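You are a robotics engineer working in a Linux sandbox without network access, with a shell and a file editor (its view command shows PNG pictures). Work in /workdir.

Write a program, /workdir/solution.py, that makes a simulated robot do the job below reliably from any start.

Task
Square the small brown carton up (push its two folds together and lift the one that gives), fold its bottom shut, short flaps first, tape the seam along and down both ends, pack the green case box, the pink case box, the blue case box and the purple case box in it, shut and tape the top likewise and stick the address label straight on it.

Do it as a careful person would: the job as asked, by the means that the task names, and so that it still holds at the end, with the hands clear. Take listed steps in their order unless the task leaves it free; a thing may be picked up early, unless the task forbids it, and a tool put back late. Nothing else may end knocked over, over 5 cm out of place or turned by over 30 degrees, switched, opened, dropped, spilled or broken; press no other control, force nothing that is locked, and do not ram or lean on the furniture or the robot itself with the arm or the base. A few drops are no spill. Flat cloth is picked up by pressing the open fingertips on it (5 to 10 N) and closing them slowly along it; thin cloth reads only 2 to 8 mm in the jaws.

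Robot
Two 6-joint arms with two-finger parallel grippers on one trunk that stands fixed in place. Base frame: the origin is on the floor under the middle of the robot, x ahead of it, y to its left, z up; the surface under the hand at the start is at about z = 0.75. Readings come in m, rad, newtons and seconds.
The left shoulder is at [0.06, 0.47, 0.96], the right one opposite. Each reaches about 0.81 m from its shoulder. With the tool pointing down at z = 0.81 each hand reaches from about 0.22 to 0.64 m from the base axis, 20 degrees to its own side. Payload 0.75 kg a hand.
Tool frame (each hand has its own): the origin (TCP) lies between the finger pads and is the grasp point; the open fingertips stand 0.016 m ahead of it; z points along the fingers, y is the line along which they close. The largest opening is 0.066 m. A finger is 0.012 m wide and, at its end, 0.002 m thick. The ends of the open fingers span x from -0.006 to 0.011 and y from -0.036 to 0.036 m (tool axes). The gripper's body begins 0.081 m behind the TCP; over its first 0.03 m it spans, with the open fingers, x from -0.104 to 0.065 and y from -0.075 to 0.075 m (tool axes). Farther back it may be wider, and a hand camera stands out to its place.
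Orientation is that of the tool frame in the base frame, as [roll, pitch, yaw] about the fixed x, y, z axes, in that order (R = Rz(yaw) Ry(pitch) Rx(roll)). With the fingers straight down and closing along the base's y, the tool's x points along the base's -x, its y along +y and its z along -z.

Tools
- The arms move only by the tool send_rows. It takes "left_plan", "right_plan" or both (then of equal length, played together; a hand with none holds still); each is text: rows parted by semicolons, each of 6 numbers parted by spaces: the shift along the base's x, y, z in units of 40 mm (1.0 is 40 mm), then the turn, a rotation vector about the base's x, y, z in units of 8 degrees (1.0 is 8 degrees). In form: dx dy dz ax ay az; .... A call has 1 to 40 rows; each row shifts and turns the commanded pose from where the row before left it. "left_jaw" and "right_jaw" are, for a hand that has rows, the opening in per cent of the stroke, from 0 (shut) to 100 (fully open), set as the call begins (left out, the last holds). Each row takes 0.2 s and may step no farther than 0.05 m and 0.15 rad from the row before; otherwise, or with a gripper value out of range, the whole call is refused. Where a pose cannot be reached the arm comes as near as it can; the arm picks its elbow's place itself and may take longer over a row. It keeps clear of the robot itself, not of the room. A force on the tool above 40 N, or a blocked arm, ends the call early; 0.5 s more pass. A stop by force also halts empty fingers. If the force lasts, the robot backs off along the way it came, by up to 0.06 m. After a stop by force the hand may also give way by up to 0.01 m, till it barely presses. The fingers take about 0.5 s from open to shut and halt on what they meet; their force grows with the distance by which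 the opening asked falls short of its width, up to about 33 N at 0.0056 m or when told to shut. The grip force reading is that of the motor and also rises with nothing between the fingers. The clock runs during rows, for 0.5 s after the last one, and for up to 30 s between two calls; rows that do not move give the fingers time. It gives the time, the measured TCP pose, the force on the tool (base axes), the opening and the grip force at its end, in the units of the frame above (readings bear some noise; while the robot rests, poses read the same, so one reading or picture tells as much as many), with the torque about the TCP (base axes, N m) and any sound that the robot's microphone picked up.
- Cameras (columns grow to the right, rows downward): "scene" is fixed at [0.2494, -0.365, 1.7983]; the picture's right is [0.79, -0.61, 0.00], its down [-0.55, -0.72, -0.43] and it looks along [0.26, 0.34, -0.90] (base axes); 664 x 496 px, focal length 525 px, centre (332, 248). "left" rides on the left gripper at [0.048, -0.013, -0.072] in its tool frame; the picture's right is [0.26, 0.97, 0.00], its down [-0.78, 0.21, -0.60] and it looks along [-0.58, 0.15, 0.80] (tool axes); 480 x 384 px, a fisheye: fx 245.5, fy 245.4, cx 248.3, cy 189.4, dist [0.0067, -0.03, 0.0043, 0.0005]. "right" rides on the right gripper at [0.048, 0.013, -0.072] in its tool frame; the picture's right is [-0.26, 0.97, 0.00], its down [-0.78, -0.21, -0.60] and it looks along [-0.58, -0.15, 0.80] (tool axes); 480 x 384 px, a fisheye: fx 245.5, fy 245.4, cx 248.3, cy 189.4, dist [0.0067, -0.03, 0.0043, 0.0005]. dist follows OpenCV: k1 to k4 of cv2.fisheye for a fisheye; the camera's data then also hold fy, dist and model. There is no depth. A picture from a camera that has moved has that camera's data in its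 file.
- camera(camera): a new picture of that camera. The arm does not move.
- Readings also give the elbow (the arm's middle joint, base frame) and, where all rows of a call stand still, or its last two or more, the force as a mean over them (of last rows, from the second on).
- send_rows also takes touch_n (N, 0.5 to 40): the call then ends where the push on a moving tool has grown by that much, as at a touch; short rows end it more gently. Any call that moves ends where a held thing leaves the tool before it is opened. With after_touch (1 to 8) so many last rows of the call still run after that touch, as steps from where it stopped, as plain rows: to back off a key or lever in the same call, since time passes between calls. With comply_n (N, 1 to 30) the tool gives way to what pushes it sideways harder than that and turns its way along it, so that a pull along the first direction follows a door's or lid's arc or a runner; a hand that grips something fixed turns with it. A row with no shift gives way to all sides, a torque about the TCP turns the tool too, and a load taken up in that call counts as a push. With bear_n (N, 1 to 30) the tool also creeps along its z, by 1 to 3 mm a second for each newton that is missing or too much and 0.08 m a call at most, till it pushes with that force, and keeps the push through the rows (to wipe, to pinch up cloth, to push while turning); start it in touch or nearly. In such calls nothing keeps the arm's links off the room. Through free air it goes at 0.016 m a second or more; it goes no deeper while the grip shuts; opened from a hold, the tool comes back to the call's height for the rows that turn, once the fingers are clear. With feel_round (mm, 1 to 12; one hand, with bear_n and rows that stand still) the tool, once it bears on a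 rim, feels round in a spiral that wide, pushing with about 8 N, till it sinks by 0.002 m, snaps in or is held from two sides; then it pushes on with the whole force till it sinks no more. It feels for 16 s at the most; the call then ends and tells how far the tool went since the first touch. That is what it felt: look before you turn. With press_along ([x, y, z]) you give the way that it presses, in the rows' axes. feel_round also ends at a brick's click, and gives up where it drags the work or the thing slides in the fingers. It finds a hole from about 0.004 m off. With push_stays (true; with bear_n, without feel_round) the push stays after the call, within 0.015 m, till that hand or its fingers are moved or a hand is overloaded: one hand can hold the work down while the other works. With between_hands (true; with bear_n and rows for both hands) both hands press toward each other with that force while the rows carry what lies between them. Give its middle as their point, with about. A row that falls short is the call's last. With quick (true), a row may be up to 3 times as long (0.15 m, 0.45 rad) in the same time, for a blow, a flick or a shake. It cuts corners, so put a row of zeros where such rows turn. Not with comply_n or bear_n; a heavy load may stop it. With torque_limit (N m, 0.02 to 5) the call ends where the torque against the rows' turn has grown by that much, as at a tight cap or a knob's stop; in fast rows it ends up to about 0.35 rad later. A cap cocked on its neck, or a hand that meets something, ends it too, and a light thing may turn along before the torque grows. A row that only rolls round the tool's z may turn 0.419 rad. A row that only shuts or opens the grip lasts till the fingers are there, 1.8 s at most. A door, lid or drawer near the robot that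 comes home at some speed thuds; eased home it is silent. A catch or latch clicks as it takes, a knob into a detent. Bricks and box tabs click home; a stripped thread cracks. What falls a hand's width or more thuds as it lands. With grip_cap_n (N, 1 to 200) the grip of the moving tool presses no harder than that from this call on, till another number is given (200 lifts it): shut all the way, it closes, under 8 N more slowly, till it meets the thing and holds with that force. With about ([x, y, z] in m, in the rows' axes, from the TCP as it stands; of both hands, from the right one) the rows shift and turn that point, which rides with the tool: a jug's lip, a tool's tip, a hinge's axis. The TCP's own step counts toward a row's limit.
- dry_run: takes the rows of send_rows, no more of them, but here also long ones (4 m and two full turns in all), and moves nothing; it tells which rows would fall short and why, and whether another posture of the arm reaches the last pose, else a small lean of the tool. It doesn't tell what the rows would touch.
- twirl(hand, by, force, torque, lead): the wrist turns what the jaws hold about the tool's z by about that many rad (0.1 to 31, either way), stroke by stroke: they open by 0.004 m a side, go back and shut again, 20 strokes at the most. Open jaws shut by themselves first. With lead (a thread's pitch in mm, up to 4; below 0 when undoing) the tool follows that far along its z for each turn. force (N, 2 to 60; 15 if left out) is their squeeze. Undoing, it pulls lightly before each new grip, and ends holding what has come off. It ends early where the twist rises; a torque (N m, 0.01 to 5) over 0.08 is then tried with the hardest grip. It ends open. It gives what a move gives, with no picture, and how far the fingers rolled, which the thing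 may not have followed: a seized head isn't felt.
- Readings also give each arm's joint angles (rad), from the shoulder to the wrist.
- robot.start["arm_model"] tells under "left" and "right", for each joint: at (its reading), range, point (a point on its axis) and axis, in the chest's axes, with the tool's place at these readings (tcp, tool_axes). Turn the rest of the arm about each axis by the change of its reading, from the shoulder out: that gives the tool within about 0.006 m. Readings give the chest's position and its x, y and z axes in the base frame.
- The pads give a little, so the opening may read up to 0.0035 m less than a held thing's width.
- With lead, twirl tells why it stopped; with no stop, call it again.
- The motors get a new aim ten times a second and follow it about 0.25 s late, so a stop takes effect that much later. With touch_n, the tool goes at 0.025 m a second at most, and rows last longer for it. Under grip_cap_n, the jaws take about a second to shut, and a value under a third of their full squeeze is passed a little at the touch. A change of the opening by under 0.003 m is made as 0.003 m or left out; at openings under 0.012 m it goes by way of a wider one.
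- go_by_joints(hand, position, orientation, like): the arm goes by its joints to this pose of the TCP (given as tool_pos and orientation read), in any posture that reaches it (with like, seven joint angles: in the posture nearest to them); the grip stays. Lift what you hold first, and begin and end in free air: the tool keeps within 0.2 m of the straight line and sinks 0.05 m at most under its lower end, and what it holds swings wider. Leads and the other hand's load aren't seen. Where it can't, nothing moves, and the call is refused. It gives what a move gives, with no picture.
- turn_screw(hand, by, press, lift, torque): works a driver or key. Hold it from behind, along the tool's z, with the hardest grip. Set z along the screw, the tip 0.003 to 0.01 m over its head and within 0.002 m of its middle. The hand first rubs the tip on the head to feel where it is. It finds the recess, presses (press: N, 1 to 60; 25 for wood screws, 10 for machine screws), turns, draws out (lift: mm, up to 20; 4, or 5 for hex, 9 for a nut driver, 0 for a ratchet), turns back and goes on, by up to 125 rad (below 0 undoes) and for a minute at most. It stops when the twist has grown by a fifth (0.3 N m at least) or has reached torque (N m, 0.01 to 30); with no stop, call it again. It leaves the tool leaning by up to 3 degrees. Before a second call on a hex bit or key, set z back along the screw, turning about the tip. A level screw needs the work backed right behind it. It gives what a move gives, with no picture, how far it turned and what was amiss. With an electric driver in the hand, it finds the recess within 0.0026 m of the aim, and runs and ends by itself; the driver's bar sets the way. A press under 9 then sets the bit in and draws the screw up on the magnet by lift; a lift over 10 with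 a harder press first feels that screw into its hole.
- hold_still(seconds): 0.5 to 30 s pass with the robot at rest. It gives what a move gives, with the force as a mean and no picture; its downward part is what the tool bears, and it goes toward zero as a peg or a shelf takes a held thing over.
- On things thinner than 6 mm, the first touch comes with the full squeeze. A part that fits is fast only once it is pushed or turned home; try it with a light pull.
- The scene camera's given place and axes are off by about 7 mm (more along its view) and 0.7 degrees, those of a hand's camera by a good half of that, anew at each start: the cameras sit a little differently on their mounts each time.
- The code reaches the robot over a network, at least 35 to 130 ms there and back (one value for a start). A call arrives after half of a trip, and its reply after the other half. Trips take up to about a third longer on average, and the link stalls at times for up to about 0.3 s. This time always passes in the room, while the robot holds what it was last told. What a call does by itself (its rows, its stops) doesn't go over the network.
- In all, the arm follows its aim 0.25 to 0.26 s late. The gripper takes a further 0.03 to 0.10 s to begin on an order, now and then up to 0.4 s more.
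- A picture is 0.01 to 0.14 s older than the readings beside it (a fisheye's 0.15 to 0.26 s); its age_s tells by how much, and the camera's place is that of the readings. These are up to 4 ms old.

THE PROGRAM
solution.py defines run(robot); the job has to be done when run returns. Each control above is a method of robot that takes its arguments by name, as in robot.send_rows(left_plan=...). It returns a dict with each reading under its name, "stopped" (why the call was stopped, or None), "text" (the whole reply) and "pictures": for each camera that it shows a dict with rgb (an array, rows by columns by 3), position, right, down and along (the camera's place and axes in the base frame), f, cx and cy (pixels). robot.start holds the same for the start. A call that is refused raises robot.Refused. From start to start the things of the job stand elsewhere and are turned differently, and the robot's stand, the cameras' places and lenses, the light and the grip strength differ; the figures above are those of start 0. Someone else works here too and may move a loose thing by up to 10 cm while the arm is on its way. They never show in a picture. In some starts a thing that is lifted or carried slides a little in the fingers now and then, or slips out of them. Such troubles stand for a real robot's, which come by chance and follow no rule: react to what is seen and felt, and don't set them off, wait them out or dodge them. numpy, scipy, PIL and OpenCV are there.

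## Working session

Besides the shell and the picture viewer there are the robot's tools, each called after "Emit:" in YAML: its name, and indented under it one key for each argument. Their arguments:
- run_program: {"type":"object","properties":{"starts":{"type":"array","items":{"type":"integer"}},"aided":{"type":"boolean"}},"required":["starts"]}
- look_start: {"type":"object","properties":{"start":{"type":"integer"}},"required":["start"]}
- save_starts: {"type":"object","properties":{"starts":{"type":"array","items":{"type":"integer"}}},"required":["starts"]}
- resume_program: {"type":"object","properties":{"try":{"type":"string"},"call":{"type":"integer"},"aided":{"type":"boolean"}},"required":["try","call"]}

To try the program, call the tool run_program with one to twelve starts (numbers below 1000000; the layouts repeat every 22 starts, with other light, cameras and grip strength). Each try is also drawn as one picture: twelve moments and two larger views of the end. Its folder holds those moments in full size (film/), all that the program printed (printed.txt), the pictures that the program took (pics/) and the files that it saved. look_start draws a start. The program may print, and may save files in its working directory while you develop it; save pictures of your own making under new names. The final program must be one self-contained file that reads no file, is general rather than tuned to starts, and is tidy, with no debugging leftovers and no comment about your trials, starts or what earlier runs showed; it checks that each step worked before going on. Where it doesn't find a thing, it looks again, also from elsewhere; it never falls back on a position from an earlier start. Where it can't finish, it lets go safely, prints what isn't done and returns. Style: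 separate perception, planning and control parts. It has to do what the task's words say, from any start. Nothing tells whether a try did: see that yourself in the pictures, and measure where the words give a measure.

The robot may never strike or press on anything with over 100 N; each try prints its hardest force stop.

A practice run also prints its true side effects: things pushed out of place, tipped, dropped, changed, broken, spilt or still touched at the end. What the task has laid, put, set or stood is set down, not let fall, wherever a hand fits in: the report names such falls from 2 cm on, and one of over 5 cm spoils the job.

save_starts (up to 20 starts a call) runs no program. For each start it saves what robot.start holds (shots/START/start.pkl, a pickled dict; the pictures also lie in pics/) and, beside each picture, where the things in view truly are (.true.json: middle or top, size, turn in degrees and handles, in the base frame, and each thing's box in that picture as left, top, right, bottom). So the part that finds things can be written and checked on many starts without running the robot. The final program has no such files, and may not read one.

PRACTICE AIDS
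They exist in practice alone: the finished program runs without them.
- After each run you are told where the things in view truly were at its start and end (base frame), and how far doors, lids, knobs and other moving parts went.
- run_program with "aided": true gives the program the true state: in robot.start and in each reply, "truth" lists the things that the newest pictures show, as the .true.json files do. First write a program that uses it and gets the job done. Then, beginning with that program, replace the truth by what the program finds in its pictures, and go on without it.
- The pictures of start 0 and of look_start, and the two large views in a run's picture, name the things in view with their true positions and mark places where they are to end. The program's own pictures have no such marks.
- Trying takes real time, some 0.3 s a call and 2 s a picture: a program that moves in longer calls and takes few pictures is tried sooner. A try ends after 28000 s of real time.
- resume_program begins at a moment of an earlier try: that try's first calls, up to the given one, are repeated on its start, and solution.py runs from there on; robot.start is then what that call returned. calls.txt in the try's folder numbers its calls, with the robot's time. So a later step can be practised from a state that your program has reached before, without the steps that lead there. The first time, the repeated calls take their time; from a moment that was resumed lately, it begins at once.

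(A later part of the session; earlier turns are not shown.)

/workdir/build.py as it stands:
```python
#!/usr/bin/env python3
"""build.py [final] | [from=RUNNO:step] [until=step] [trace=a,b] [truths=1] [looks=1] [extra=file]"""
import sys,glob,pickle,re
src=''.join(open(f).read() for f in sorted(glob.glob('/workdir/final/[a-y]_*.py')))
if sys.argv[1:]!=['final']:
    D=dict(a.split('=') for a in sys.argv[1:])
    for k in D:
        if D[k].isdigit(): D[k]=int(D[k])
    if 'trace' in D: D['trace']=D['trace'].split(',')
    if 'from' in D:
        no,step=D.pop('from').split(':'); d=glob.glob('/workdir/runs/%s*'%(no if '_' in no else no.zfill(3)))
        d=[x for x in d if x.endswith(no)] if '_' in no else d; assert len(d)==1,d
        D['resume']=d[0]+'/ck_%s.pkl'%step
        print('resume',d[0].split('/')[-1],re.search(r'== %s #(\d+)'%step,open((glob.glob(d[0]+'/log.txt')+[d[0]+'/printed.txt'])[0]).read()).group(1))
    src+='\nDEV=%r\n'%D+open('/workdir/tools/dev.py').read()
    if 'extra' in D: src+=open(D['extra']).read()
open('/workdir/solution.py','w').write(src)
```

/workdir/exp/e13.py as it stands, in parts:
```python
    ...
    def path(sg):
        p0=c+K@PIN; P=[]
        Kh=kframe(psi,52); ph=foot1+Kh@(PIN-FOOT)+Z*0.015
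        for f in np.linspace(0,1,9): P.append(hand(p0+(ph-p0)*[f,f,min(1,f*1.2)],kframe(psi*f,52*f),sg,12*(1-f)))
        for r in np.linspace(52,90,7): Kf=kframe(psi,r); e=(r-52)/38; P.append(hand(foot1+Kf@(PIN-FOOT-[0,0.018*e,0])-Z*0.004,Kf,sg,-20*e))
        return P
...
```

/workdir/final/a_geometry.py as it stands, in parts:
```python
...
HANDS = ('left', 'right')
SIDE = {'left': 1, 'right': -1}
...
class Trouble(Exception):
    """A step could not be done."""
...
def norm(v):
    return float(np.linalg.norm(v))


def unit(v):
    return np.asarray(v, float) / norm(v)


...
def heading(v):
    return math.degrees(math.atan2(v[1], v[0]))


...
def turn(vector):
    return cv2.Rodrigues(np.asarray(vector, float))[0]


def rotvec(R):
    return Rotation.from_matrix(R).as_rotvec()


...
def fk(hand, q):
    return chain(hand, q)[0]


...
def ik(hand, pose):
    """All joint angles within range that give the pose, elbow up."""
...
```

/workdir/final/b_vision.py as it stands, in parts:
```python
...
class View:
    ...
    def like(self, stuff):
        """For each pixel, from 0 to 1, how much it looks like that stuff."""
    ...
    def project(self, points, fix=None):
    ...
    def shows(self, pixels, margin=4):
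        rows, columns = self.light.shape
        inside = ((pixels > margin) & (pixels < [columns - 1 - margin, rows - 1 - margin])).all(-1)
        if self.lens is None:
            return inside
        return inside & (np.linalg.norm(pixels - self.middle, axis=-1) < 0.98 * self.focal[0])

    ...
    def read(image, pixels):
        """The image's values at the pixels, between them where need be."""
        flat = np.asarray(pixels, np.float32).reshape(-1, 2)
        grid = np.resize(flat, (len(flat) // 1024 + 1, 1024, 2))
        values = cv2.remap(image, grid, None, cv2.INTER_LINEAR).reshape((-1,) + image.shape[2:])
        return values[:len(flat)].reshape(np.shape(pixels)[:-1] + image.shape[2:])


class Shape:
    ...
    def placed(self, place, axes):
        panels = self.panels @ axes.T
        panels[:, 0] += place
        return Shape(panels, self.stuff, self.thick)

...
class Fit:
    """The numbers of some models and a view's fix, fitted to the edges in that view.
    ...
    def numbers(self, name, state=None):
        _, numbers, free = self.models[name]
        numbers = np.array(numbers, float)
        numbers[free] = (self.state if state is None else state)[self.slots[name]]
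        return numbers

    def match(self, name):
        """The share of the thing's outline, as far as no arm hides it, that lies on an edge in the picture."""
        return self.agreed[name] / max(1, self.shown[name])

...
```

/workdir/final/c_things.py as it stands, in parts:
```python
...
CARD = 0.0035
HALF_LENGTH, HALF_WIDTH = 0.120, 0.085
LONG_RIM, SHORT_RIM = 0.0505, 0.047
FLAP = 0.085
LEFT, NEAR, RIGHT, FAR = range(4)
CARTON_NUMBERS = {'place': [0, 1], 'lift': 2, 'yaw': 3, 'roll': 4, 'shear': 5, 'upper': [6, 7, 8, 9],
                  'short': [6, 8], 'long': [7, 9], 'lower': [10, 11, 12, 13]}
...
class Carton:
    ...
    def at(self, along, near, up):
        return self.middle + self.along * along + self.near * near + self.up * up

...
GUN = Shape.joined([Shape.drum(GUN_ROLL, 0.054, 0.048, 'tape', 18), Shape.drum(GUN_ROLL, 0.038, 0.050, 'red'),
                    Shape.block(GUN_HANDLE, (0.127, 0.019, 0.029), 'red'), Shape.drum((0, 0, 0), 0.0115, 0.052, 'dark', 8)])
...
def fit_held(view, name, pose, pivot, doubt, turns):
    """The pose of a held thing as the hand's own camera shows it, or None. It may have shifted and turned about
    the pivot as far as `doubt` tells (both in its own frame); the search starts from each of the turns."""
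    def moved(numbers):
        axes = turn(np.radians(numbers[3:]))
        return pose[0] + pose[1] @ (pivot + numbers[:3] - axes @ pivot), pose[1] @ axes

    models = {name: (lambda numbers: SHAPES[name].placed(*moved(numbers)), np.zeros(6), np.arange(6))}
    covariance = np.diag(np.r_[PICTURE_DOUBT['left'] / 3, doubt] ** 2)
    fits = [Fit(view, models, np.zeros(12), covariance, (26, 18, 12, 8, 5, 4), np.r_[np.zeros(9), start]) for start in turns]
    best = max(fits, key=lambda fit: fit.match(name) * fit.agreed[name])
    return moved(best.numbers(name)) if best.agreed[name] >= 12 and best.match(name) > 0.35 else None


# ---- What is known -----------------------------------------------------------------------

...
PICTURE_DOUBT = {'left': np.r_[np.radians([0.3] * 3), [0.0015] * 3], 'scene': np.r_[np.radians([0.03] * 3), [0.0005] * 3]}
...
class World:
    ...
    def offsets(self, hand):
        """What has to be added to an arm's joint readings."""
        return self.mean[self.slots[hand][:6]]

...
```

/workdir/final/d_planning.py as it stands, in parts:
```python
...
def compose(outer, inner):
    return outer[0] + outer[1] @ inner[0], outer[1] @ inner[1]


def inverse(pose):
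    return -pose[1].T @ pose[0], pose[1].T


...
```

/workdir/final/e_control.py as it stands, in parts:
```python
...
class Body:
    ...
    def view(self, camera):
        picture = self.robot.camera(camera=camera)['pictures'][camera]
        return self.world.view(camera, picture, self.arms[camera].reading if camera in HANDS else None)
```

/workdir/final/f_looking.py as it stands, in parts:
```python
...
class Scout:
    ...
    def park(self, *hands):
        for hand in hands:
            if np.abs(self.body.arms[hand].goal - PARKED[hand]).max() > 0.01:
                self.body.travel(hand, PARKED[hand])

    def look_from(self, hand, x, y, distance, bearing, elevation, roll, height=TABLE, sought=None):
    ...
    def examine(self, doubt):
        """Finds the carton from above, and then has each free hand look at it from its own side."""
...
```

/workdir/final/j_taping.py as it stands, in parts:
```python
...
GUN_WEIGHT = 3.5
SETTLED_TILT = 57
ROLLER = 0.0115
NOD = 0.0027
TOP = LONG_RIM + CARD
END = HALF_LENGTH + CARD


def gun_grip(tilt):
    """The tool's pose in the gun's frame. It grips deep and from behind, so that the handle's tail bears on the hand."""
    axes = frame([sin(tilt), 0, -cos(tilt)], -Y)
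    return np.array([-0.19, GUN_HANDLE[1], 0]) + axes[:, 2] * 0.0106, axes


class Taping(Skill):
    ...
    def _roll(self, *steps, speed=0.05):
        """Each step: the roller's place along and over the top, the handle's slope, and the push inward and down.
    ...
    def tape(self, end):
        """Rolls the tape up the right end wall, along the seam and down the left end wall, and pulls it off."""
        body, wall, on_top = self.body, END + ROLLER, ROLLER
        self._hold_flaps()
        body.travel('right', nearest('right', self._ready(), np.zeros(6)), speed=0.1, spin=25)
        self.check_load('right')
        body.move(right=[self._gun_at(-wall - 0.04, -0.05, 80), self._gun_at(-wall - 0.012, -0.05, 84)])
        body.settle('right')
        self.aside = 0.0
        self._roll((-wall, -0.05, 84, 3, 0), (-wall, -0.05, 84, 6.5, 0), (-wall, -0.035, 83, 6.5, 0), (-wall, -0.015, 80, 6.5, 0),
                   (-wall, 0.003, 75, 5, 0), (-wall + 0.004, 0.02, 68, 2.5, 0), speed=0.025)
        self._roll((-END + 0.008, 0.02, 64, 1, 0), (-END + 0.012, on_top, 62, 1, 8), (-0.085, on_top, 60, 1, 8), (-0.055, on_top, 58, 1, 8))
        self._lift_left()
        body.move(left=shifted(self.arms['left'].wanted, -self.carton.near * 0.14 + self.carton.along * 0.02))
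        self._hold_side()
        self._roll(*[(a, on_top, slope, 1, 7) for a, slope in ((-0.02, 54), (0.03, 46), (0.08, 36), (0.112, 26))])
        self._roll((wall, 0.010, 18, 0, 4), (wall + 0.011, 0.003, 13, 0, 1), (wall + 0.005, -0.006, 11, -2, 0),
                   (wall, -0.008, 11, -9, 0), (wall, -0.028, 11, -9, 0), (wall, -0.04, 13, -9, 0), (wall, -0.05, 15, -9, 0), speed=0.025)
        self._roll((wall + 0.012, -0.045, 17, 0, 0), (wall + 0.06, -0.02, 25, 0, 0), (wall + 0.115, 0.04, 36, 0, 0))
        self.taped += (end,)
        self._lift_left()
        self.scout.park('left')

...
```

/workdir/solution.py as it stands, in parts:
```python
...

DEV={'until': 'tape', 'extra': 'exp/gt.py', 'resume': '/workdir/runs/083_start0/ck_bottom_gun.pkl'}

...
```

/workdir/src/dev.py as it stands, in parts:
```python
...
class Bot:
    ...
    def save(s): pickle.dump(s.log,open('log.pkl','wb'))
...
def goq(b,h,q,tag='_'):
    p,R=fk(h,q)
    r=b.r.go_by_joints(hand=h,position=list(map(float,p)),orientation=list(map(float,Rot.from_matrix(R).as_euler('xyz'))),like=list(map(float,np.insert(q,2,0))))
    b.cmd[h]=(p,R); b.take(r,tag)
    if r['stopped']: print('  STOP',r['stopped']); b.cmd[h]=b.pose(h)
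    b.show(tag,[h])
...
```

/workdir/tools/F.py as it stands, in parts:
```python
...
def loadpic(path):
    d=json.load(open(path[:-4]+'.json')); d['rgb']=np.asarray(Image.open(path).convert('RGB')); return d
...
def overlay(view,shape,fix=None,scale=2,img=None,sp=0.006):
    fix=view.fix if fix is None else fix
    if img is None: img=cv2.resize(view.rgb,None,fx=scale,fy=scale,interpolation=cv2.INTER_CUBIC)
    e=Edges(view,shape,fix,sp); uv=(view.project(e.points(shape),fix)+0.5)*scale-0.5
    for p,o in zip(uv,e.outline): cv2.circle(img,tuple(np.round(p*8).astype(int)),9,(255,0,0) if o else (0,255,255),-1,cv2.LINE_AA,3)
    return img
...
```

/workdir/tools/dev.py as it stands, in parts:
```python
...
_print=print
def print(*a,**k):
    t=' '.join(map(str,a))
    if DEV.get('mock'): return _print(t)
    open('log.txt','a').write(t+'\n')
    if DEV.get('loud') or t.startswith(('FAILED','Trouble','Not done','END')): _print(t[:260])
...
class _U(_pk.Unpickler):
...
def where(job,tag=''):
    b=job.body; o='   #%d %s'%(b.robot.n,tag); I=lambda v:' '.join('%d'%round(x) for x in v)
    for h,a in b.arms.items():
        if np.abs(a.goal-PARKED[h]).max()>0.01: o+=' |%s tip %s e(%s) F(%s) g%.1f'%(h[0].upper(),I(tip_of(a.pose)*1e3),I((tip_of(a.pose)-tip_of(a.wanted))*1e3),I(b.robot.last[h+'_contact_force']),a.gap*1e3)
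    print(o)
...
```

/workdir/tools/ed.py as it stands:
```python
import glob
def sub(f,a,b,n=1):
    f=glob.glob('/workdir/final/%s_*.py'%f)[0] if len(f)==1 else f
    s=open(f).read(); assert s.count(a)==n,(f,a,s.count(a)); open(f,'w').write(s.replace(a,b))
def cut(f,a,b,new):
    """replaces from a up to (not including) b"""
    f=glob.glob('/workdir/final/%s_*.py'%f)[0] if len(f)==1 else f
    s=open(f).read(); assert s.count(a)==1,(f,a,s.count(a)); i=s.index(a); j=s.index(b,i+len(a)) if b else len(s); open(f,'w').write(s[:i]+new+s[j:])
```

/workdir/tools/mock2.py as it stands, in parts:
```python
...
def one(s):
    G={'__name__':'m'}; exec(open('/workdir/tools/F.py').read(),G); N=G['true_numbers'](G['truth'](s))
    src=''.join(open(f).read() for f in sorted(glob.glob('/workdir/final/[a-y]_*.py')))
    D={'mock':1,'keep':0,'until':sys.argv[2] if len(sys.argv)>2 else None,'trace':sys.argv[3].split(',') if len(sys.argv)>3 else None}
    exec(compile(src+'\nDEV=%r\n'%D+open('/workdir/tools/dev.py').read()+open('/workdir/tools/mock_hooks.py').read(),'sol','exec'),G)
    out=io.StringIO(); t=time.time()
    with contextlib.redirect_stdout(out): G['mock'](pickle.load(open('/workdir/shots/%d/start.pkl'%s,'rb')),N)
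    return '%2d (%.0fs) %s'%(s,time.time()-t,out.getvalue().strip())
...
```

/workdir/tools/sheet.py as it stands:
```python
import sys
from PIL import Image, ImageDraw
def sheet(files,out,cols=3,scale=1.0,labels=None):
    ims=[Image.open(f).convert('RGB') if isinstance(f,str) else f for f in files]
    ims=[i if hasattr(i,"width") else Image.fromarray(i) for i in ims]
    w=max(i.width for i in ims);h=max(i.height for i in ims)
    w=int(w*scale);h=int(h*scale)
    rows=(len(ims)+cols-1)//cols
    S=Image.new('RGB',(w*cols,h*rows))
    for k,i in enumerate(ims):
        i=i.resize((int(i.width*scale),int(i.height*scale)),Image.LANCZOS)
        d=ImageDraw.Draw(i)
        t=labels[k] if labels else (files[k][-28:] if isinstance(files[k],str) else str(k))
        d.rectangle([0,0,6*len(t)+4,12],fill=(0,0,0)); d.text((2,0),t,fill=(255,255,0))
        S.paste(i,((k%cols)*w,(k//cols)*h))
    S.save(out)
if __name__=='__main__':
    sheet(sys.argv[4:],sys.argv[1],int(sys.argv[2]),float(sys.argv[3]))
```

Emit:
resume_program:
  try: "083_start0"
  call: 355
  aided: true

```text
start 0: the program ran to its end; ended at 748 s after 75 calls; force stops 0; side effects: order gun is still touched; picture: runs/084_start0/film.png
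truly, at the start (base frame, m): small brown carton middle [0.498, -0.056, 0.752], turned -92.0 degrees; green case box middle [0.535, 0.256, 0.769], turned -120.0 degrees; small brown carton inside top [0.453, -0.054, 0.838], turned -92.0 degrees; pink case box middle [0.374, 0.186, 0.769], turned 5.0 degrees; blue case box middle [0.501, 0.141, 0.769], turned 14.0 degrees; purple case box middle [0.69, -0.155, 0.769], turned 26.0 degrees; address label middle [0.655, 0.1, 0.825], turned -76.0 degrees; small brown carton back bottom flap middle [0.397, -0.222, 0.762], turned to 0.0 degrees (shut 90.0, open 0.0); small brown carton front bottom flap middle [0.404, -0.052, 0.752], turned to 0.0 degrees (shut 90.0, open 0.0); small brown carton left bottom flap middle [0.41, -0.017, 0.759], turned to 0.0 degrees (shut 90.0, open 0.0); small brown carton back wall middle [0.491, -0.225, 0.762], turned to 178.0 degrees (shut 90.0, open 0.0); small brown carton left wall middle [0.5, -0.021, 0.759], turned to 2.0 degrees (shut 90.0, open 0.0); small brown carton back top flap middle [0.585, -0.229, 0.762], turned to 0.0 degrees (shut 90.0, open 0.0); label feeder middle [0.68, 0.106, 0.787], turned -76.0 degrees; small brown carton left top flap middle [0.589, -0.024, 0.759], turned to 0.0 degrees (shut 90.0, open 0.0); small brown carton front top flap middle [0.592, -0.06, 0.752], turned to 0.0 degrees (shut 90.0, open 0.0)
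truly, at the end (base frame, m): small brown carton middle [0.386, -0.23, 0.886], turned -33.0 degrees; green case box middle [0.392, 0.442, 0.769], turned 175.0 degrees; small brown carton inside top [0.433, -0.157, 0.931], turned -33.0 degrees; pink case box middle [0.394, 0.562, 0.769], turned 15.0 degrees; blue case box middle [0.536, 0.444, 0.769], turned -3.0 degrees; purple case box middle [0.531, 0.561, 0.769], turned 11.0 degrees; address label middle [0.655, 0.1, 0.825], turned -76.0 degrees; red tape gun middle [0.158, 0.033, 1.101], turned -38.0 degrees; small brown carton left wall middle [0.334, -0.092, 0.886], turned to 87.8 degrees (shut 90.0, open 0.0); small brown carton left bottom flap middle [0.369, -0.117, 0.933], turned to 90.0 degrees (shut 90.0, open 0.0); small brown carton left top flap middle [0.334, -0.092, 0.797], turned to 0.0 degrees (shut 90.0, open 0.0); small brown carton front bottom flap middle [0.409, -0.193, 0.937], turned to 90.2 degrees (shut 90.0, open 0.0); small brown carton back bottom flap middle [0.462, -0.124, 0.937], turned to 90.3 degrees (shut 90.0, open 0.0)
truly, parts that move: small brown carton back bottom flap turns from 90 (shut) to 0 (open) degrees: 0 at the start, -3.4 to 90.3 on the way, 90.3 at the end; small brown carton front bottom flap turns from 90 (shut) to 0 (open) degrees: 0 at the start, 0 to 90.3 on the way, 90.2 at the end; small brown carton left bottom flap turns from 90 (shut) to 0 (open) degrees: 0 at the start, 0 to 135 on the way, 90 at the end; small brown carton back wall turns from 90 (shut) to 0 (open) degrees: 178 at the start, 45 to 178 on the way, 92.2 at the end; small brown carton left wall turns from 90 (shut) to 0 (open) degrees: 2 at the start, 2 to 135 on the way, 87.8 at the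 end; small brown carton back top flap turns from 90 (shut) to 0 (open) degrees: 0 at the start, -0.7 to 1.9 on the way, -0.7 at the end; small brown carton left top flap turns from 90 (shut) to 0 (open) degrees: 0 at the start, 0 to 0 on the way, 0 at the end; small brown carton front top flap turns from 90 (shut) to 0 (open) degrees: 0 at the start, 0 to 2 on the way, 0.3 at the end
```

```bash
cd /workdir && cat runs/084_start0/log.txt | cut -c1-150; grep -h "^#" runs/076*/printed.txt | head -16 | cut -c1-150
```

```text
#370 (-135 -50 84 3 0) kin -134 -2 -52 > a-137 n-0 h-52 al83 roll1 |C 433 -153 y55 fl 90 90 ? ? 
#372 (-135 -50 84 6 0) kin -124 -0 -52 > a-137 n3 h-53 al79 roll1 |C 433 -153 y55 fl 90 90 ? ? rip
#374 (-135 -35 83 6 0) kin -119 2 -41 > a-137 n-1 h-44 al79 roll0 |C 431 -152 y55 fl 90 90 ? ? 
#376 (-135 -15 80 6 0) kin -118 -0 -24 > a-138 n-3 h-26 al77 roll0 |C 430 -152 y55 fl 90 90 0 ? rip
#378 (-135 3 75 5 0) kin -119 -4 -1 > a-131 n-7 h2 al71 roll-1 |C 433 -154 y55 fl 90 90 0 ? rip
#380 (-131 20 68 2 0) kin -120 -1 14 > a-123 n-5 h14 al68 roll-1 |C 433 -154 y55 fl 90 90 0 ? 
#382 (-115 20 64 1 0) kin -115 1 16 > a-118 n-3 h16 al63 roll-1 |C 433 -154 y55 fl 90 90 0 ? 
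#384 (-112 12 62 1 8) kin -107 1 9 > a-112 n-1 h10 al59 roll-0 |C 433 -154 y55 fl 90 90 0 ? rip
#386 (-85 12 60 1 8) kin -82 1 10 > a-88 n-1 h11 al57 roll0 |C 433 -154 y55 fl 90 90 0 ? rip
#388 (-55 12 58 1 8) kin -51 -1 10 > a-57 n-1 h10 al55 roll-0 |C 433 -154 y55 fl 90 90 0 ? rip
#398 (-20 12 54 1 7) kin -18 1 8 > a-26 n2 h11 al49 roll1 |C 434 -154 y55 fl 90 90 ? 0 rip
#400 (30 12 46 1 7) kin 32 2 5 > a21 n1 h10 al40 roll-0 |C 434 -154 y55 fl 90 90 ? 0 rip
#402 (80 12 36 1 7) kin 83 1 1 > a71 n-2 h11 al29 roll0 |C 434 -154 y55 fl 90 90 ? 0 rip, rip
#404 (112 12 26 1 7) kin 112 1 -1 > a102 n-2 h12 al18 roll0 |C 434 -154 y55 fl 90 90 ? 0 rip
#406 (135 10 18 0 4) kin 137 0 -1 > a132 n2 h2 al15 roll-0 |C 434 -154 y55 fl 90 90 ? 0 rip
#408 (146 3 13 0 1) kin 143 1 -0 > a140 n1 h0 al12 roll0 |C 434 -154 y55 fl 90 90 ? 0 
#410 (140 -6 11 -2 0) kin 135 -2 2 > a133 n-1 h1 al9 roll0 |C 435 -154 y55 fl 90 90 ? 0 
#412 (135 -8 11 -9 0) kin 132 -4 5 > a131 n-1 h4 al9 roll-0 |C 435 -155 y55 fl 90 90 ? 0 
#414 (135 -28 11 -9 0) kin 132 -6 1 > a131 n-0 h3 al6 roll1 |C 435 -155 y56 fl 90 90 ? 0 
#416 (135 -40 13 -9 0) kin 132 -4 -3 > a131 n-1 h2 al6 roll1 |C 435 -156 y56 fl 90 90 ? -0 
#418 (135 -50 15 -9 0) kin 132 -3 -10 > a131 n1 h2 al5 roll1 |C 437 -158 y56 fl 90 90 ? -0 
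#420 (147 -45 17 0 0) kin 143 8 -35 > a148 n10 h-39 al18 roll0 |C 437 -159 y56 fl 90 90 ? -1 rip
#422 (195 -20 25 0 0) kin 191 6 -19 > a196 n7 h-23 al24 roll1 |C 437 -159 y56 fl 90 90 ? -1 
#424 (250 40 36 0 0) kin 244 1 43 > a252 n2 h36 al36 roll1 |C 437 -159 y56 fl 90 90 ? -1 snap
    est [ 433 -156  886] yaw 55.2 roll 0 sh -2.1 up [90 90 90 89]
    tru [ 435 -158  886] yaw 56.9 t [-0.  0. -1.] th [87.8] bot 90 90 ? 90 top 0 ? ? ?
== bottom_tape #430 t748
#341 (-135 -50 84 3 0) kin -132 1 -52 > a-137 n-0 h-50 al83 roll1 |C 429 -152 y56 fl 90 90 ? ? 
#343 (-135 -50 84 6 0) kin -119 0 -52 > a-137 n-3 h-52 al79 roll0 |C 429 -152 y56 fl 90 90 ? ? 
#345 (-135 -35 83 6 0) kin -112 1 -41 > a-136 n-1 h-44 al80 roll1 |C 426 -150 y56 fl 90 90 ? ? 
#347 (-135 -15 80 6 0) kin -111 -3 -21 > a-137 n-7 h-23 al78 roll0 |C 425 -149 y56 fl 90 90 ? 0 rip
#349 (-135 3 75 5 0) kin -114 -4 0 > a-132 n-8 h2 al71 roll-1 |C 430 -152 y56 fl 90 90 ? 0 rip
#351 (-131 20 68 2 0) kin -115 -2 16 > a-116 n-12 h15 al71 roll-3 |C 430 -152 y56 fl 90 90 ? 0 
#353 (-115 20 64 1 0) kin -109 2 15 > a-110 n-9 h14 al66 roll-3 |C 430 -152 y56 fl 90 90 ? 0 
#355 (-112 12 62 1 8) kin -102 0 11 > a-105 n-9 h10 al61 roll-3 |C 430 -152 y56 fl 90 90 ? 0 rip
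#357 (-85 12 60 1 8) kin -78 0 10 > a-82 n-6 h10 al59 roll-2 |C 430 -152 y56 fl 90 90 ? 0 rip
#359 (-55 12 58 1 8) kin -46 2 9 > a-51 n-1 h10 al57 roll-0 |C 430 -152 y56 fl 90 90 ? 0 rip
#371 (-20 12 54 1 7) kin -11 1 7 > a-20 n-1 h10 al51 roll0 |C 430 -152 y56 fl 90 90 ? 0 rip
#373 (30 12 46 1 7) kin 38 2 3 > a26 n0 h10 al41 roll0 |C 430 -152 y56 fl 90 90 ? 0 rip, rip
#375 (80 12 36 1 7) kin 85 1 -3 > a71 n-1 h10 al30 roll0 |C 430 -152 y56 fl 90 90 ? 0 rip
#377 (112 12 26 1 7) kin 118 -0 -4 > a106 n-0 h11 al20 roll-0 |C 430 -152 y56 fl 90 90 ? 0 rip
#379 (135 10 18 0 4) kin 140 2 -9 > a139 n8 h-10 al21 roll-0 |C 430 -152 y56 fl 90 90 ? 0 
#381 (146 3 12 0 1) kin 147 0 -2 > a146 n4 h-3 al14 roll-1 |C 430 -152 y56 fl 90 90 ? 0 
```

```bash
cd /workdir && ls runs/083_start0 | grep -v "^look\|^ck_" ; grep -n "" runs/083_start0/calls.txt | sed -n '366,376p' | cut -c1-260; ls runs/083_start0/film; ls runs/083_start0/pics | tr '\n' ' ' | sed 's/[0-9]*_[a-z]*.json//g' | cut -c600-1400
```

```text
calls.txt
film
film.png
log.txt
pics
printed.txt
solution.py
366:366 684.4 s send_rows
367:367 684.5 s camera
368:368 686.9 s send_rows
369:369 688.5 s send_rows
370:370 689.6 s send_rows
371:371 691.0 s send_rows
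372:372 692.5 s send_rows
373:373 694.2 s send_rows
374:374 695.9 s send_rows
375:375 697.0 s send_rows
376:376 698.1 s send_rows
00_0s.png
01_221s.png
02_421s.png
03_573s.png
04_671s.png
05_837s.png
06_929s.png
07_988s.png
08_1029s.png
09_1072s.png
10_1076s.png
11_1121s.png
.png  158_right.png  159_scene.png  160_scene.png  162_scene.png  164_right.png  165_scene.png  166_scene.png  168_scene.png  170_right.png  171_scene.png  172_scene.png  174_scene.png  176_right.png  177_scene.png  178_scene.png  180_scene.png  182_right.png  183_scene.png  184_scene.png  186_scene.png  188_right.png  189_scene.png  190_scene.png  192_scene.png  194_right.png  195_scene.png  210_scene.png  213_left.png  214_scene.png  228_scene.png  229_scene.png  232_left.png  233_right.png  234_scene.png  253_scene.png  254_scene.png  256_right.png  257_scene.png  266_scene.png  267_scene.png  268_scene.png  271_left.png  274_right.png  277_scene.png  287_scene.png  290_left.png  293_right.png  294_scene.png  297_scene.png  313_scene.png  316_left.png  319_right.png  320_scene.png  323_s
```

```bash
cd /workdir && ls runs/083_start0/pics | grep png | sed -n '/^3[5-9]/p;/^4[0-2]/p' | tr '\n' ' '; echo; ls runs/084_start0/pics | grep png | head -6 | tr '\n' ' '; python3 - <<'E'
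import pickle,sys
exec(open('/workdir/tools/F.py').read())
DEV={}
exec(open('/workdir/tools/dev.py').read().replace("def print(","def print_("))
def ck(run,tag):
    u=_U(open(glob.glob('/workdir/runs/%s*/ck_%s.pkl'%(run,tag))[0],'rb')); u.robot=None; return u.load()[2]
for run,tag in (('083_start0','bottom_gun'),('083_start0','bottom_tape'),('084','bottom_tape'),('083_start2','bottom_gun'),('083_start2','bottom_tape'),('083_start2','top_gun'),('083_start2','top_tape')):
    s=ck(run,tag); l=s['body'].arms['right'].load; d=compose(gun_grip(57),l.pose); print(run,tag,np.round(d[0]*1e3),np.round(np.degrees(rotvec(d[1])),1),s['body'].arms['right'].gap)
E
```

```text
355_scene.png 368_scene.png 371_left.png 374_right.png 375_scene.png 377_right.png 378_scene.png 384_right.png 385_scene.png 387_scene.png 393_scene.png 397_right.png 
403_scene.png 405_scene.png 409_scene.png 413_right.png 419_scene.png 421_scene.png 083_start0 bottom_gun [ 0.  0. -0.] [0. 0. 0.] 0.0218
083_start0 bottom_tape [ 0.  0. -0.] [0. 0. 0.] 0.0218
084 bottom_tape [-1.  1. 25.] [ 0.6 -7.9  0.5] 0.0218
083_start2 bottom_gun [ 2.  3. 28.] [-0.1 -6.2  1. ] 0.0218
083_start2 bottom_tape [ 4.  2. 25.] [ 0.3 -5.7  1. ] 0.022
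083_start2 top_gun [ 1.  2. 23.] [-0.9 -5.5  0.9] 0.0218
083_start2 top_tape [ 2.  1. 22.] [-0.  -5.2  0.9] 0.022
```

```bash
cd /workdir && cat > tools/C.py <<'E'
exec(open('/workdir/tools/F.py').read())
DEV={}
exec(open('/workdir/tools/dev.py').read().replace("def print(","def print_("))
def ck(run,tag):
    u=_U(open(glob.glob('/workdir/runs/%s*/ck_%s.pkl'%(run,tag))[0],'rb')); u.robot=None; return u.load()[2]
def handview(w,path):
    """view and joints for a saved hand picture"""
    p=loadpic(path); cam='left' if 'left' in path else 'right'
    A=np.column_stack([p['right'],p['down'],p['along']]); M=np.array([[0.26,0.97,0],[-0.78,0.21,-0.6],[-0.58,0.15,0.8]]).T*1.0
    if cam=='right': M=np.array([[-0.26,0.97,0],[-0.78,-0.21,-0.6],[-0.58,-0.15,0.8]]).T
    u,_,vt=np.linalg.svd(A@M.T); R=u@vt; at=np.array(p['position'])-R@[0.048,-0.013*SIDE[cam],-0.072]
    q=min(ik(cam,(at,R)),key=lambda q:abs(q[3])); return w.view(cam,p,q),fk(cam,q+w.offsets(cam))
E
cat > /tmp/t3.py <<'E'
exec(open('/workdir/tools/C.py').read())
w=ck('083_start0','bottom_gun')['world']; ims=[]
for f in ('083_start0/pics/384','083_start0/pics/397','084_start0/pics/413'):
    v,tool=handview(w,'/workdir/runs/%s_right.png'%f)
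    for tilt in (57,50,43):
        pose=compose(tool,inverse(gun_grip(tilt))); pivot=gun_grip(tilt)[0]
        def moved(numbers):
            axes = turn(np.radians(numbers[3:]))
            return pose[0] + pose[1] @ (pivot + numbers[:3] - axes @ pivot), pose[1] @ axes
        models = {'gun': (lambda numbers: GUN.placed(*moved(numbers)), np.zeros(6), np.arange(6))}
        fit=Fit(v,models,np.zeros(12),np.diag(np.r_[PICTURE_DOUBT['left'] / 3, [0.005, 0.001, 0.005, 2.5, 7, 2.5]] ** 2),(26, 18, 12, 8, 5, 4))
        print(f,tilt,np.round(fit.numbers('gun')*[1e3,1e3,1e3,1,1,1],1),fit.agreed,fit.shown)
        if tilt==50: ims.append(overlay(v,GUN.placed(*moved(fit.numbers('gun'))),fit.state[:6],1))
Image.fromarray(np.hstack(ims)).save('/workdir/view/a.png')
E
python3 /tmp/t3.py
```

```text
083_start0/pics/384 57 [  0.5   0.    0.2   1.1 -11.6   1.7] {'gun': 22} {'gun': 57}
083_start0/pics/384 50 [ 0.3  0.1 -1.3  0.8 -5.2  1.6] {'gun': 21} {'gun': 66}
083_start0/pics/384 43 [ 0.1  0.3 -3.2  0.6  0.2  0.9] {'gun': 22} {'gun': 65}
083_start0/pics/397 57 [ 1.8  0.1 -0.9  1.5 -8.7  0.7] {'gun': 24} {'gun': 70}
083_start0/pics/397 50 [ 1.2  0.2 -2.3  1.7 -1.8  0.4] {'gun': 21} {'gun': 73}
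083_start0/pics/397 43 [-0.   0.  -3.3  0.9  4.8  0.4] {'gun': 23} {'gun': 77}
084_start0/pics/413 57 [ 2.4  0.2 -1.1  1.1 -7.2  0.6] {'gun': 27} {'gun': 72}
084_start0/pics/413 50 [ 2.1  0.3 -3.   0.5 -1.2  0.3] {'gun': 28} {'gun': 69}
084_start0/pics/413 43 [ 0.9  0.3 -4.3  0.3  5.8  0.2] {'gun': 28} {'gun': 76}
```

View /workdir/view/a.png

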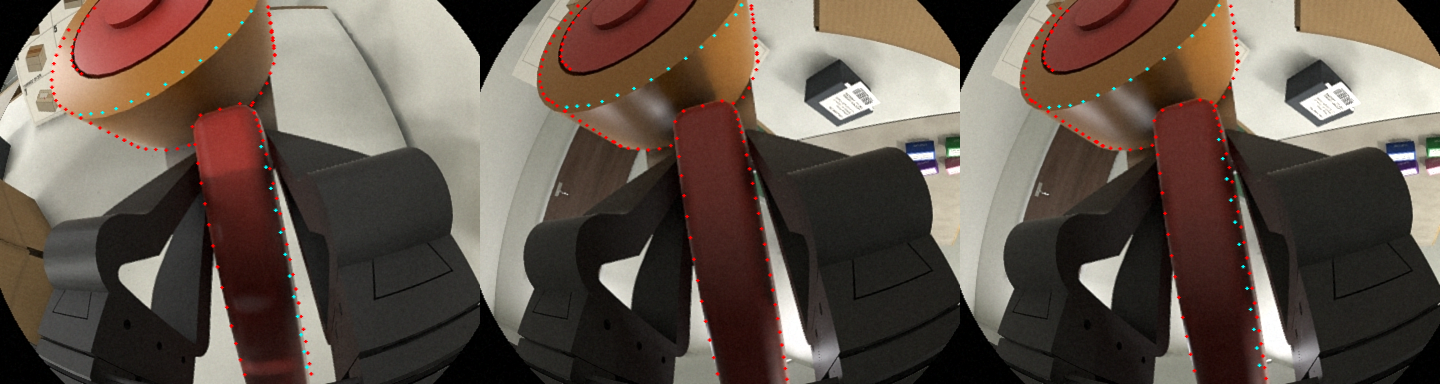

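```bash
cd /workdir && python3 - <<'E'
import sys; sys.path.insert(0,'tools')
from ed import *
sub('c',"best.match(name) > 0.35 else None","best.match(name) > 0.2 else None")
sub('j',"SETTLED_TILT = 57","SETTLED_TILT = 52")
sub('c',"# ---- What is known ---",'''def tape_on(view, carton, face):
    """How much tape the view shows on the carton's top or on an end wall (LEFT, RIGHT): the share of the seam that
    it covers, or how far it reaches down. None if the place is hidden. Tape is what differs from the card beside it."""
    if face == 'top':
        line = np.array([carton.at(along, 0, TOP) for along in np.arange(-0.11, 0.111, 0.004)])
        normal = carton.up
    else:
        normal, depths = carton.out[face], np.arange(0.010, 0.085, 0.002)
        line = carton.hinges[face] + normal * CARD + carton.up * (TOP - SHORT_RIM - depths[:, None])
    across = np.array([-0.042, 0.042, -0.016, -0.008, 0.008, 0.016])[:, None] * carton.near
    pixels = view.project(line[:, None] + across)
    hue, light = view.read(view.hue, pixels), view.read(view.light, pixels)
    usable = (view.shows(pixels) & (view.read(view.like('dark'), pixels) < 0.5)).all(1)
    usable &= (view.read(view.like('card'), pixels[:, :2]) > 0.3).all(1)
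    if unit(view.pose()[0] - line.mean(0)) @ normal < 0.25 or usable.mean() < 0.7:
        return None
    differs = ((np.linalg.norm(hue[:, 2:] - hue[:, :2].mean(1, keepdims=True), axis=2) > 0.17)
               | (light[:, 2:] > 1.25 * light[:, :2].max(1, keepdims=True)))
    taped = differs.mean(1)[usable] >= 0.5
    if face == 'top':
        return taped.mean()
    return np.r_[0, depths[usable]][np.r_[0, np.cumsum(np.where(taped, 1, -2))].argmax()]


# ---- What is known ---''')
sub('j',"TOP = LONG_RIM + CARD\nEND = HALF_LENGTH + CARD\n","")
sub('c',"FLAP = 0.085\n","FLAP = 0.085\nTOP, END = LONG_RIM + CARD, HALF_LENGTH + CARD\n")
cut('j',"        self._roll((wall, 0.010, 18","        self._roll((wall + 0.012, -0.045",'''        self._roll((wall - 0.005, on_top, 20, 0, 5), (wall + 0.012, 0.012, 15, 0, 1), (wall + 0.024, 0, 12, 0, 0),
                   (wall + 0.02, -0.02, 10, 0, 0), (wall, -0.02, 10, -4, 0), (wall, -0.02, 10, -8, 0),
                   (wall, -0.036, 11, -8, 1), (wall, -0.05, 14, -8, 2), speed=0.025)
''')
open('final/j_taping.py','a').write('''
    def _measure(self, face, hand, swings):
        """Looks at the tape on a face of the carton, from one side after another till it is seen."""
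        for swing in swings:
            carton = self.carton
            if face == 'top':
                spot, bearing, elevation = carton.at(0, 0, TOP), 120 + swing, 65
            else:
                spot, bearing, elevation = carton.hinges[face] - Z * 0.03, heading(carton.out[face]) + swing, 30
            if self.scout.look_from(hand, *spot[:2], 0.24, bearing, elevation, 0, spot[2]):
                amount = tape_on(self.scout.view, self.carton, face)
                if amount is not None:
                    return amount
        raise Trouble('the tape is not to be seen')

    def inspect(self):
        self.scout.examine(self.doubt)
        found = [self._measure('top', 'left', (0, 40, -40)), self._measure(LEFT, 'left', (-20, 0, -40)),
                 self._measure(RIGHT, 'right', (-35, -50, -20))]
        print('tape', np.round(found, 3))
        self.scout.park(*HANDS)
''')
E
sed -i 's/^\n\n\n//' final/j_taping.py; tail -32 final/j_taping.py | head -8
cat > exp/x4.py <<'E'
def dev_slide_to_flip(job):
    job.taping.inspect(); raise _End
E
./build.py from=084:bottom_tape extra=exp/x4.py loud=1
```

```text
        body.settle('right', within=0.003, tries=2)
        arm.load = None
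        body.move(0.02, right=down, rest=0.4)
        body.move(jaws={'right': 0.05}, rest=0.8)
        body.move(right=shifted(down, Z * 0.025))
        body.move(right=(arm.goal + self._raised(arm.goal)) / 2)
        self.world.expect('gun', self.gun_place, LYING_DOUBT)
        self.scout.lying.add('gun')
resume 084_start0 430
```

Emit:
resume_program:
  try: "084_start0"
  call: 430

```text
start 0: the program ran to its end; ended at 942 s after 136 calls; force stops 0; side effects: none; picture: runs/085_start0/film.png
truly, at the start (base frame, m): small brown carton middle [0.498, -0.056, 0.752], turned -92.0 degrees; green case box middle [0.535, 0.256, 0.769], turned -120.0 degrees; small brown carton inside top [0.453, -0.054, 0.838], turned -92.0 degrees; pink case box middle [0.374, 0.186, 0.769], turned 5.0 degrees; blue case box middle [0.501, 0.141, 0.769], turned 14.0 degrees; purple case box middle [0.69, -0.155, 0.769], turned 26.0 degrees; address label middle [0.655, 0.1, 0.825], turned -76.0 degrees; small brown carton back bottom flap middle [0.397, -0.222, 0.762], turned to 0.0 degrees (shut 90.0, open 0.0); small brown carton front bottom flap middle [0.404, -0.052, 0.752], turned to 0.0 degrees (shut 90.0, open 0.0); small brown carton left bottom flap middle [0.41, -0.017, 0.759], turned to 0.0 degrees (shut 90.0, open 0.0); small brown carton back wall middle [0.491, -0.225, 0.762], turned to 178.0 degrees (shut 90.0, open 0.0); small brown carton left wall middle [0.5, -0.021, 0.759], turned to 2.0 degrees (shut 90.0, open 0.0); small brown carton back top flap middle [0.585, -0.229, 0.762], turned to 0.0 degrees (shut 90.0, open 0.0); label feeder middle [0.68, 0.106, 0.787], turned -76.0 degrees; small brown carton left top flap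 middle [0.589, -0.024, 0.759], turned to 0.0 degrees (shut 90.0, open 0.0); small brown carton front top flap middle [0.592, -0.06, 0.752], turned to 0.0 degrees (shut 90.0, open 0.0)
truly, at the end (base frame, m): small brown carton middle [0.382, -0.225, 0.886], turned -34.0 degrees; green case box middle [0.392, 0.442, 0.769], turned 175.0 degrees; pink case box middle [0.394, 0.562, 0.769], turned 15.0 degrees; blue case box middle [0.536, 0.444, 0.769], turned -3.0 degrees; purple case box middle [0.531, 0.561, 0.769], turned 11.0 degrees; address label middle [0.655, 0.1, 0.825], turned -76.0 degrees; small brown carton front bottom flap middle [0.402, -0.196, 0.963], turned to 53.2 degrees (shut 90.0, open 0.0); small brown carton left bottom flap middle [0.368, -0.112, 0.934], turned to 88.9 degrees (shut 90.0, open 0.0); small brown carton back bottom flap middle [0.465, -0.113, 0.963], turned to 53.4 degrees (shut 90.0, open 0.0); small brown carton left wall middle [0.333, -0.086, 0.886], turned to 87.8 degrees (shut 90.0, open 0.0); small brown carton right bottom flap middle [0.5, -0.197, 0.934], turned to 88.9 degrees (shut 90.0, open 0.0); small brown carton back wall middle [0.485, -0.084, 0.886], turned to 92.2 degrees (shut 90.0, open 0.0); small brown carton right wall middle [0.535, -0.223, 0.886], turned to 87.8 degrees (shut 90.0, open 0.0); small brown carton front top flap middle [0.383, -0.224, 0.793], turned to 0.6 degrees (shut 90.0, open 0.0); small brown carton left top flap middle [0.333, -0.086, 0.797], turned to -0.0 degrees (shut 90.0, open 0.0); small brown carton back top flap middle [0.485, -0.084, 0.793], turned to 0.3 degrees (shut 90.0, open 0.0)
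truly, parts that move: small brown carton back bottom flap turns from 90 (shut) to 0 (open) degrees: 0 at the start, 0 to 90.3 on the way, 53.4 at the end; small brown carton front bottom flap turns from 90 (shut) to 0 (open) degrees: 0 at the start, 0 to 90.3 on the way, 53.2 at the end; small brown carton left bottom flap turns from 90 (shut) to 0 (open) degrees: 0 at the start, 0 to 98.6 on the way, 88.9 at the end; small brown carton back wall turns from 90 (shut) to 0 (open) degrees: 178 at the start, 92.2 to 178 on the way, 92.2 at the end; small brown carton left wall turns from 90 (shut) to 0 (open) degrees: 2 at the start, 2 to 87.8 on the way, 87.8 at the end; small brown carton back top flap turns from 90 (shut) to 0 (open) degrees: 0 at the start, 0 to 1.2 on the way, 0.3 at the end; small brown carton left top flap turns from 90 (shut) to 0 (open) degrees: 0 at the start, 0 to 0 on the way, -0 at the end; small brown carton front top flap turns from 90 (shut) to 0 (open) degrees: 0 at the start, 0 to 0.6 on the way, 0.6 at the end
    est [ 433 -156  886] yaw 55.2 roll 0 sh -2.1 up [90 90 90 89]
== bottom_back #443 t781
   at #450 _measure:2235 < inspect:2239 < dev_slide_to_flip:2553 < <lambda>:2532
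   #450  |L tip 353 2 1078 e(0 -1 1) F(-3 6 -3) g66.0 |R tip 355 -318 1077 e(2 0 1) F(2 0 4) g65.8
    est [ 433 -158  886] yaw 55.4 roll 0 sh -2.5 up [90 90 90 89]
Trouble at "slide to flip": the tape is not to be seen
== slide_to_flip #451 t790
    est [ 433 -157  886] yaw 55.4 roll 0 sh -2.4 up [92 93 90 81]
== recover #466 t816
   at #473 _measure:2235 < inspect:2239 < dev_slide_to_flip:2553 < <lambda>:2532
   #473  |L tip 352 0 1078 e(-1 -3 1) F(-2 3 0) g66.0 |R tip 354 -318 1075 e(2 0 -1) F(1 -1 4) g65.8
    est [ 433 -157  886] yaw 55.4 roll 0 sh -2.5 up [92 93 90 81]
Trouble at "slide to flip": the tape is not to be seen
== slide_to_flip2 #474 t820
    est [ 433 -157  886] yaw 55.3 roll 0 sh -2.4 up [93 93 91 74]
== recover2 #489 t846
   at #496 _measure:2235 < inspect:2239 < dev_slide_to_flip:2553 < <lambda>:2532
   #496  |L tip 353 1 1077 e(0 -2 1) F(-5 5 -3) g66.0 |R tip 353 -317 1075 e(0 1 -1) F(0 -1 2) g65.8
    est [ 433 -158  886] yaw 55.4 roll 0 sh -2.5 up [93 93 91 74]
Trouble at "slide to flip": the tape is not to be seen
== slide_to_flip3 #497 t851
    est [ 433 -158  886] yaw 55.4 roll 0 sh -2.5 up [95 92 92 71]
== recover3 #512 t876
   at #519 _measure:2235 < inspect:2239 < dev_slide_to_flip:2553 < <lambda>:2532
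   #519  |L tip 353 1 1076 e(0 -2 0) F(-3 5 -2) g66.0 |R tip 354 -317 1076 e(2 1 -1) F(0 0 3) g65.8
    est [ 433 -158  886] yaw 55.4 roll 0 sh -2.5 up [95 93 92 71]
Trouble at "slide to flip": the tape is not to be seen
== slide_to_flip4 #520 t881
    est [ 433 -158  886] yaw 55.4 roll 0 sh -2.4 up [91 93 91 54]
== recover4 #535 t906
   at #542 _measure:2235 < inspect:2239 < dev_slide_to_flip:2553 < <lambda>:2532
   #542  |L tip 352 1 1079 e(-1 -2 3) F(-3 5 -1) g66.0 |R tip 353 -318 1073 e(1 0 -3) F(-2 0 2) g65.8
    est [ 433 -158  886] yaw 55.4 roll 0 sh -2.3 up [91 93 91 53]
Trouble at "slide to flip": the tape is not to be seen
== slide_to_flip5 #543 t911
    est [ 433 -158  886] yaw 55.4 roll 0 sh -2.4 up [90 92 92 53]
== recover5 #558 t936
   at #565 _measure:2235 < inspect:2239 < dev_slide_to_flip:2553 < <lambda>:2532
   #565  |L tip 354 3 1078 e(1 0 2) F(-3 5 0) g66.0 |R tip 355 -318 1074 e(2 0 -2) F(-1 -1 2) g65.8
    est [ 433 -158  886] yaw 55.4 roll 0 sh -2.4 up [90 92 91 53]
FAILED slide to flip #566 Trouble('the tape is not to be seen')
```

```bash
cd /workdir && cat > tools/pp.py <<'E'
"""pp.py RUN cols scale filter slice [x0 y0 x1 y1] -> view/a.png"""
import sys,glob
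from PIL import Image,ImageDraw
a=sys.argv; fs=[f for r in a[1].split(',') for f in eval("sorted(glob.glob('/workdir/runs/%s*/pics/*%s.png'),key=lambda f:int(f.split('/')[-1].split('_')[0]))[%s]"%(r,a[4].replace('all',''),a[5]))]
ims=[]
for f in fs:
    im=Image.open(f).convert('RGB')
    if len(a)>6: im=im.crop(tuple(map(int,a[6:10])))
    im=im.resize((int(im.width*float(a[3])),int(im.height*float(a[3]))),Image.LANCZOS); ImageDraw.Draw(im).text((3,3),f.split('/')[-1][:-4],fill=(255,0,0)); ims.append(im)
c=int(a[2]); w=max(i.width for i in ims); h=max(i.height for i in ims); o=Image.new('RGB',(w*min(c,len(ims)),h*((len(ims)+c-1)//c)))
for k,i in enumerate(ims): o.paste(i,(k%c*w,k//c*h))
o.save('/workdir/view/a.png')
E
python3 tools/pp.py 085 4 0.6 all 0:8; sed -n '1,3p;425,433p' runs/085_start0/calls.txt
```

```text
1 0.8 s go_by_joints
2 3.8 s send_rows
3 4.5 s go_by_joints
425 737.8 s camera
426 740.8 s send_rows
427 742.5 s send_rows
428 744.0 s go_by_joints
429 747.7 s send_rows
430 747.7 s camera
431 756.4 s send_rows
432 760.7 s send_rows
433 761.6 s send_rows
```

View /workdir/view/a.png

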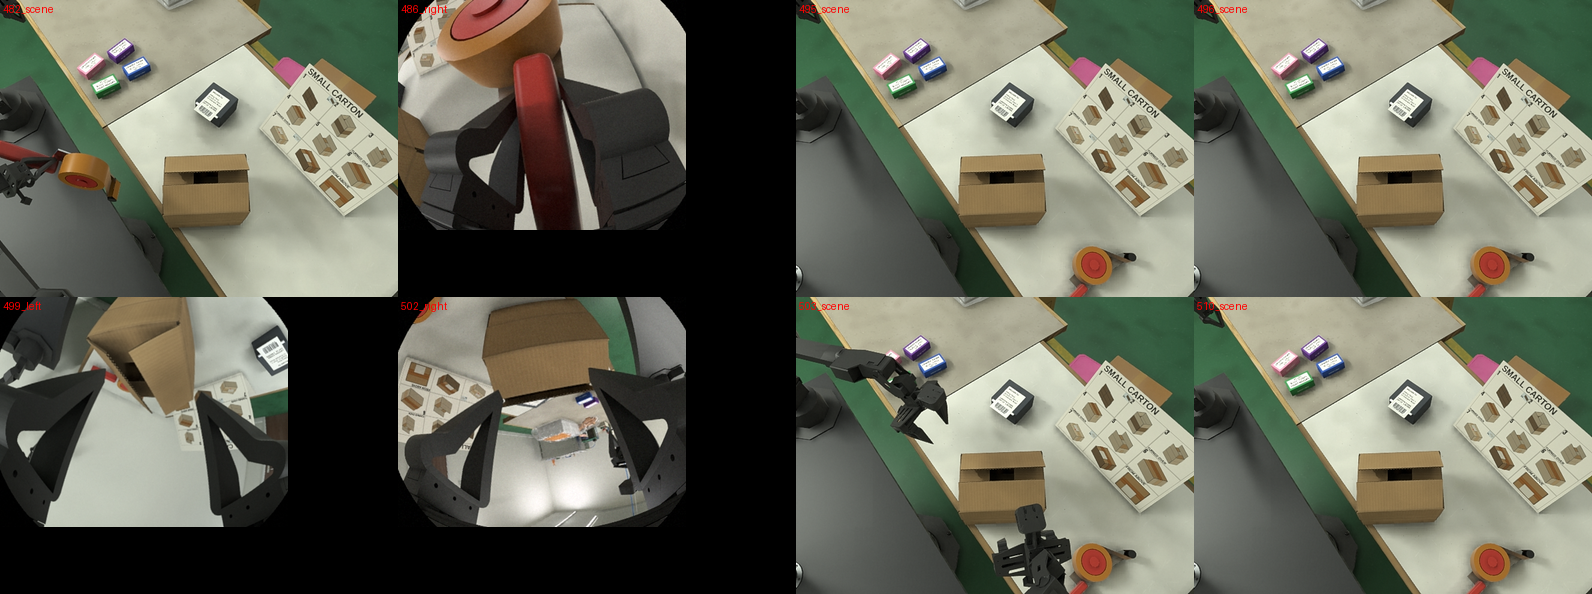

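```bash
cd /workdir && python3 tools/pp.py 084 3 1.4 scene -9::4 170 170 480 420; grep -h "" runs/08[345]_start0/calls.txt | grep -E "^(355|366|367|368|369|370|371|372) " | cut -c1-30 | tr '\n' ';'
```

```text
355 661.4 s camera;366 684.4 s send_rows;367 684.5 s camera;368 686.9 s send_rows;369 688.5 s send_rows;370 689.6 s send_rows;371 691.0 s send_rows;372 692.5 s send_rows;355 661.4 s camera;366 685.5 s send_rows;367 686.3 s send_rows;368 687.0 s send_rows;369 687.8 s send_rows;370 689.3 s send_rows;371 689.4 s camera;372 690.4 s send_rows;355 661.4 s camera;366 685.5 s send_rows;367 686.3 s send_rows;368 687.0 s send_rows;369 687.8 s send_rows;370 689.3 s send_rows;371 689.4 s camera;372 690.4 s send_rows;
```

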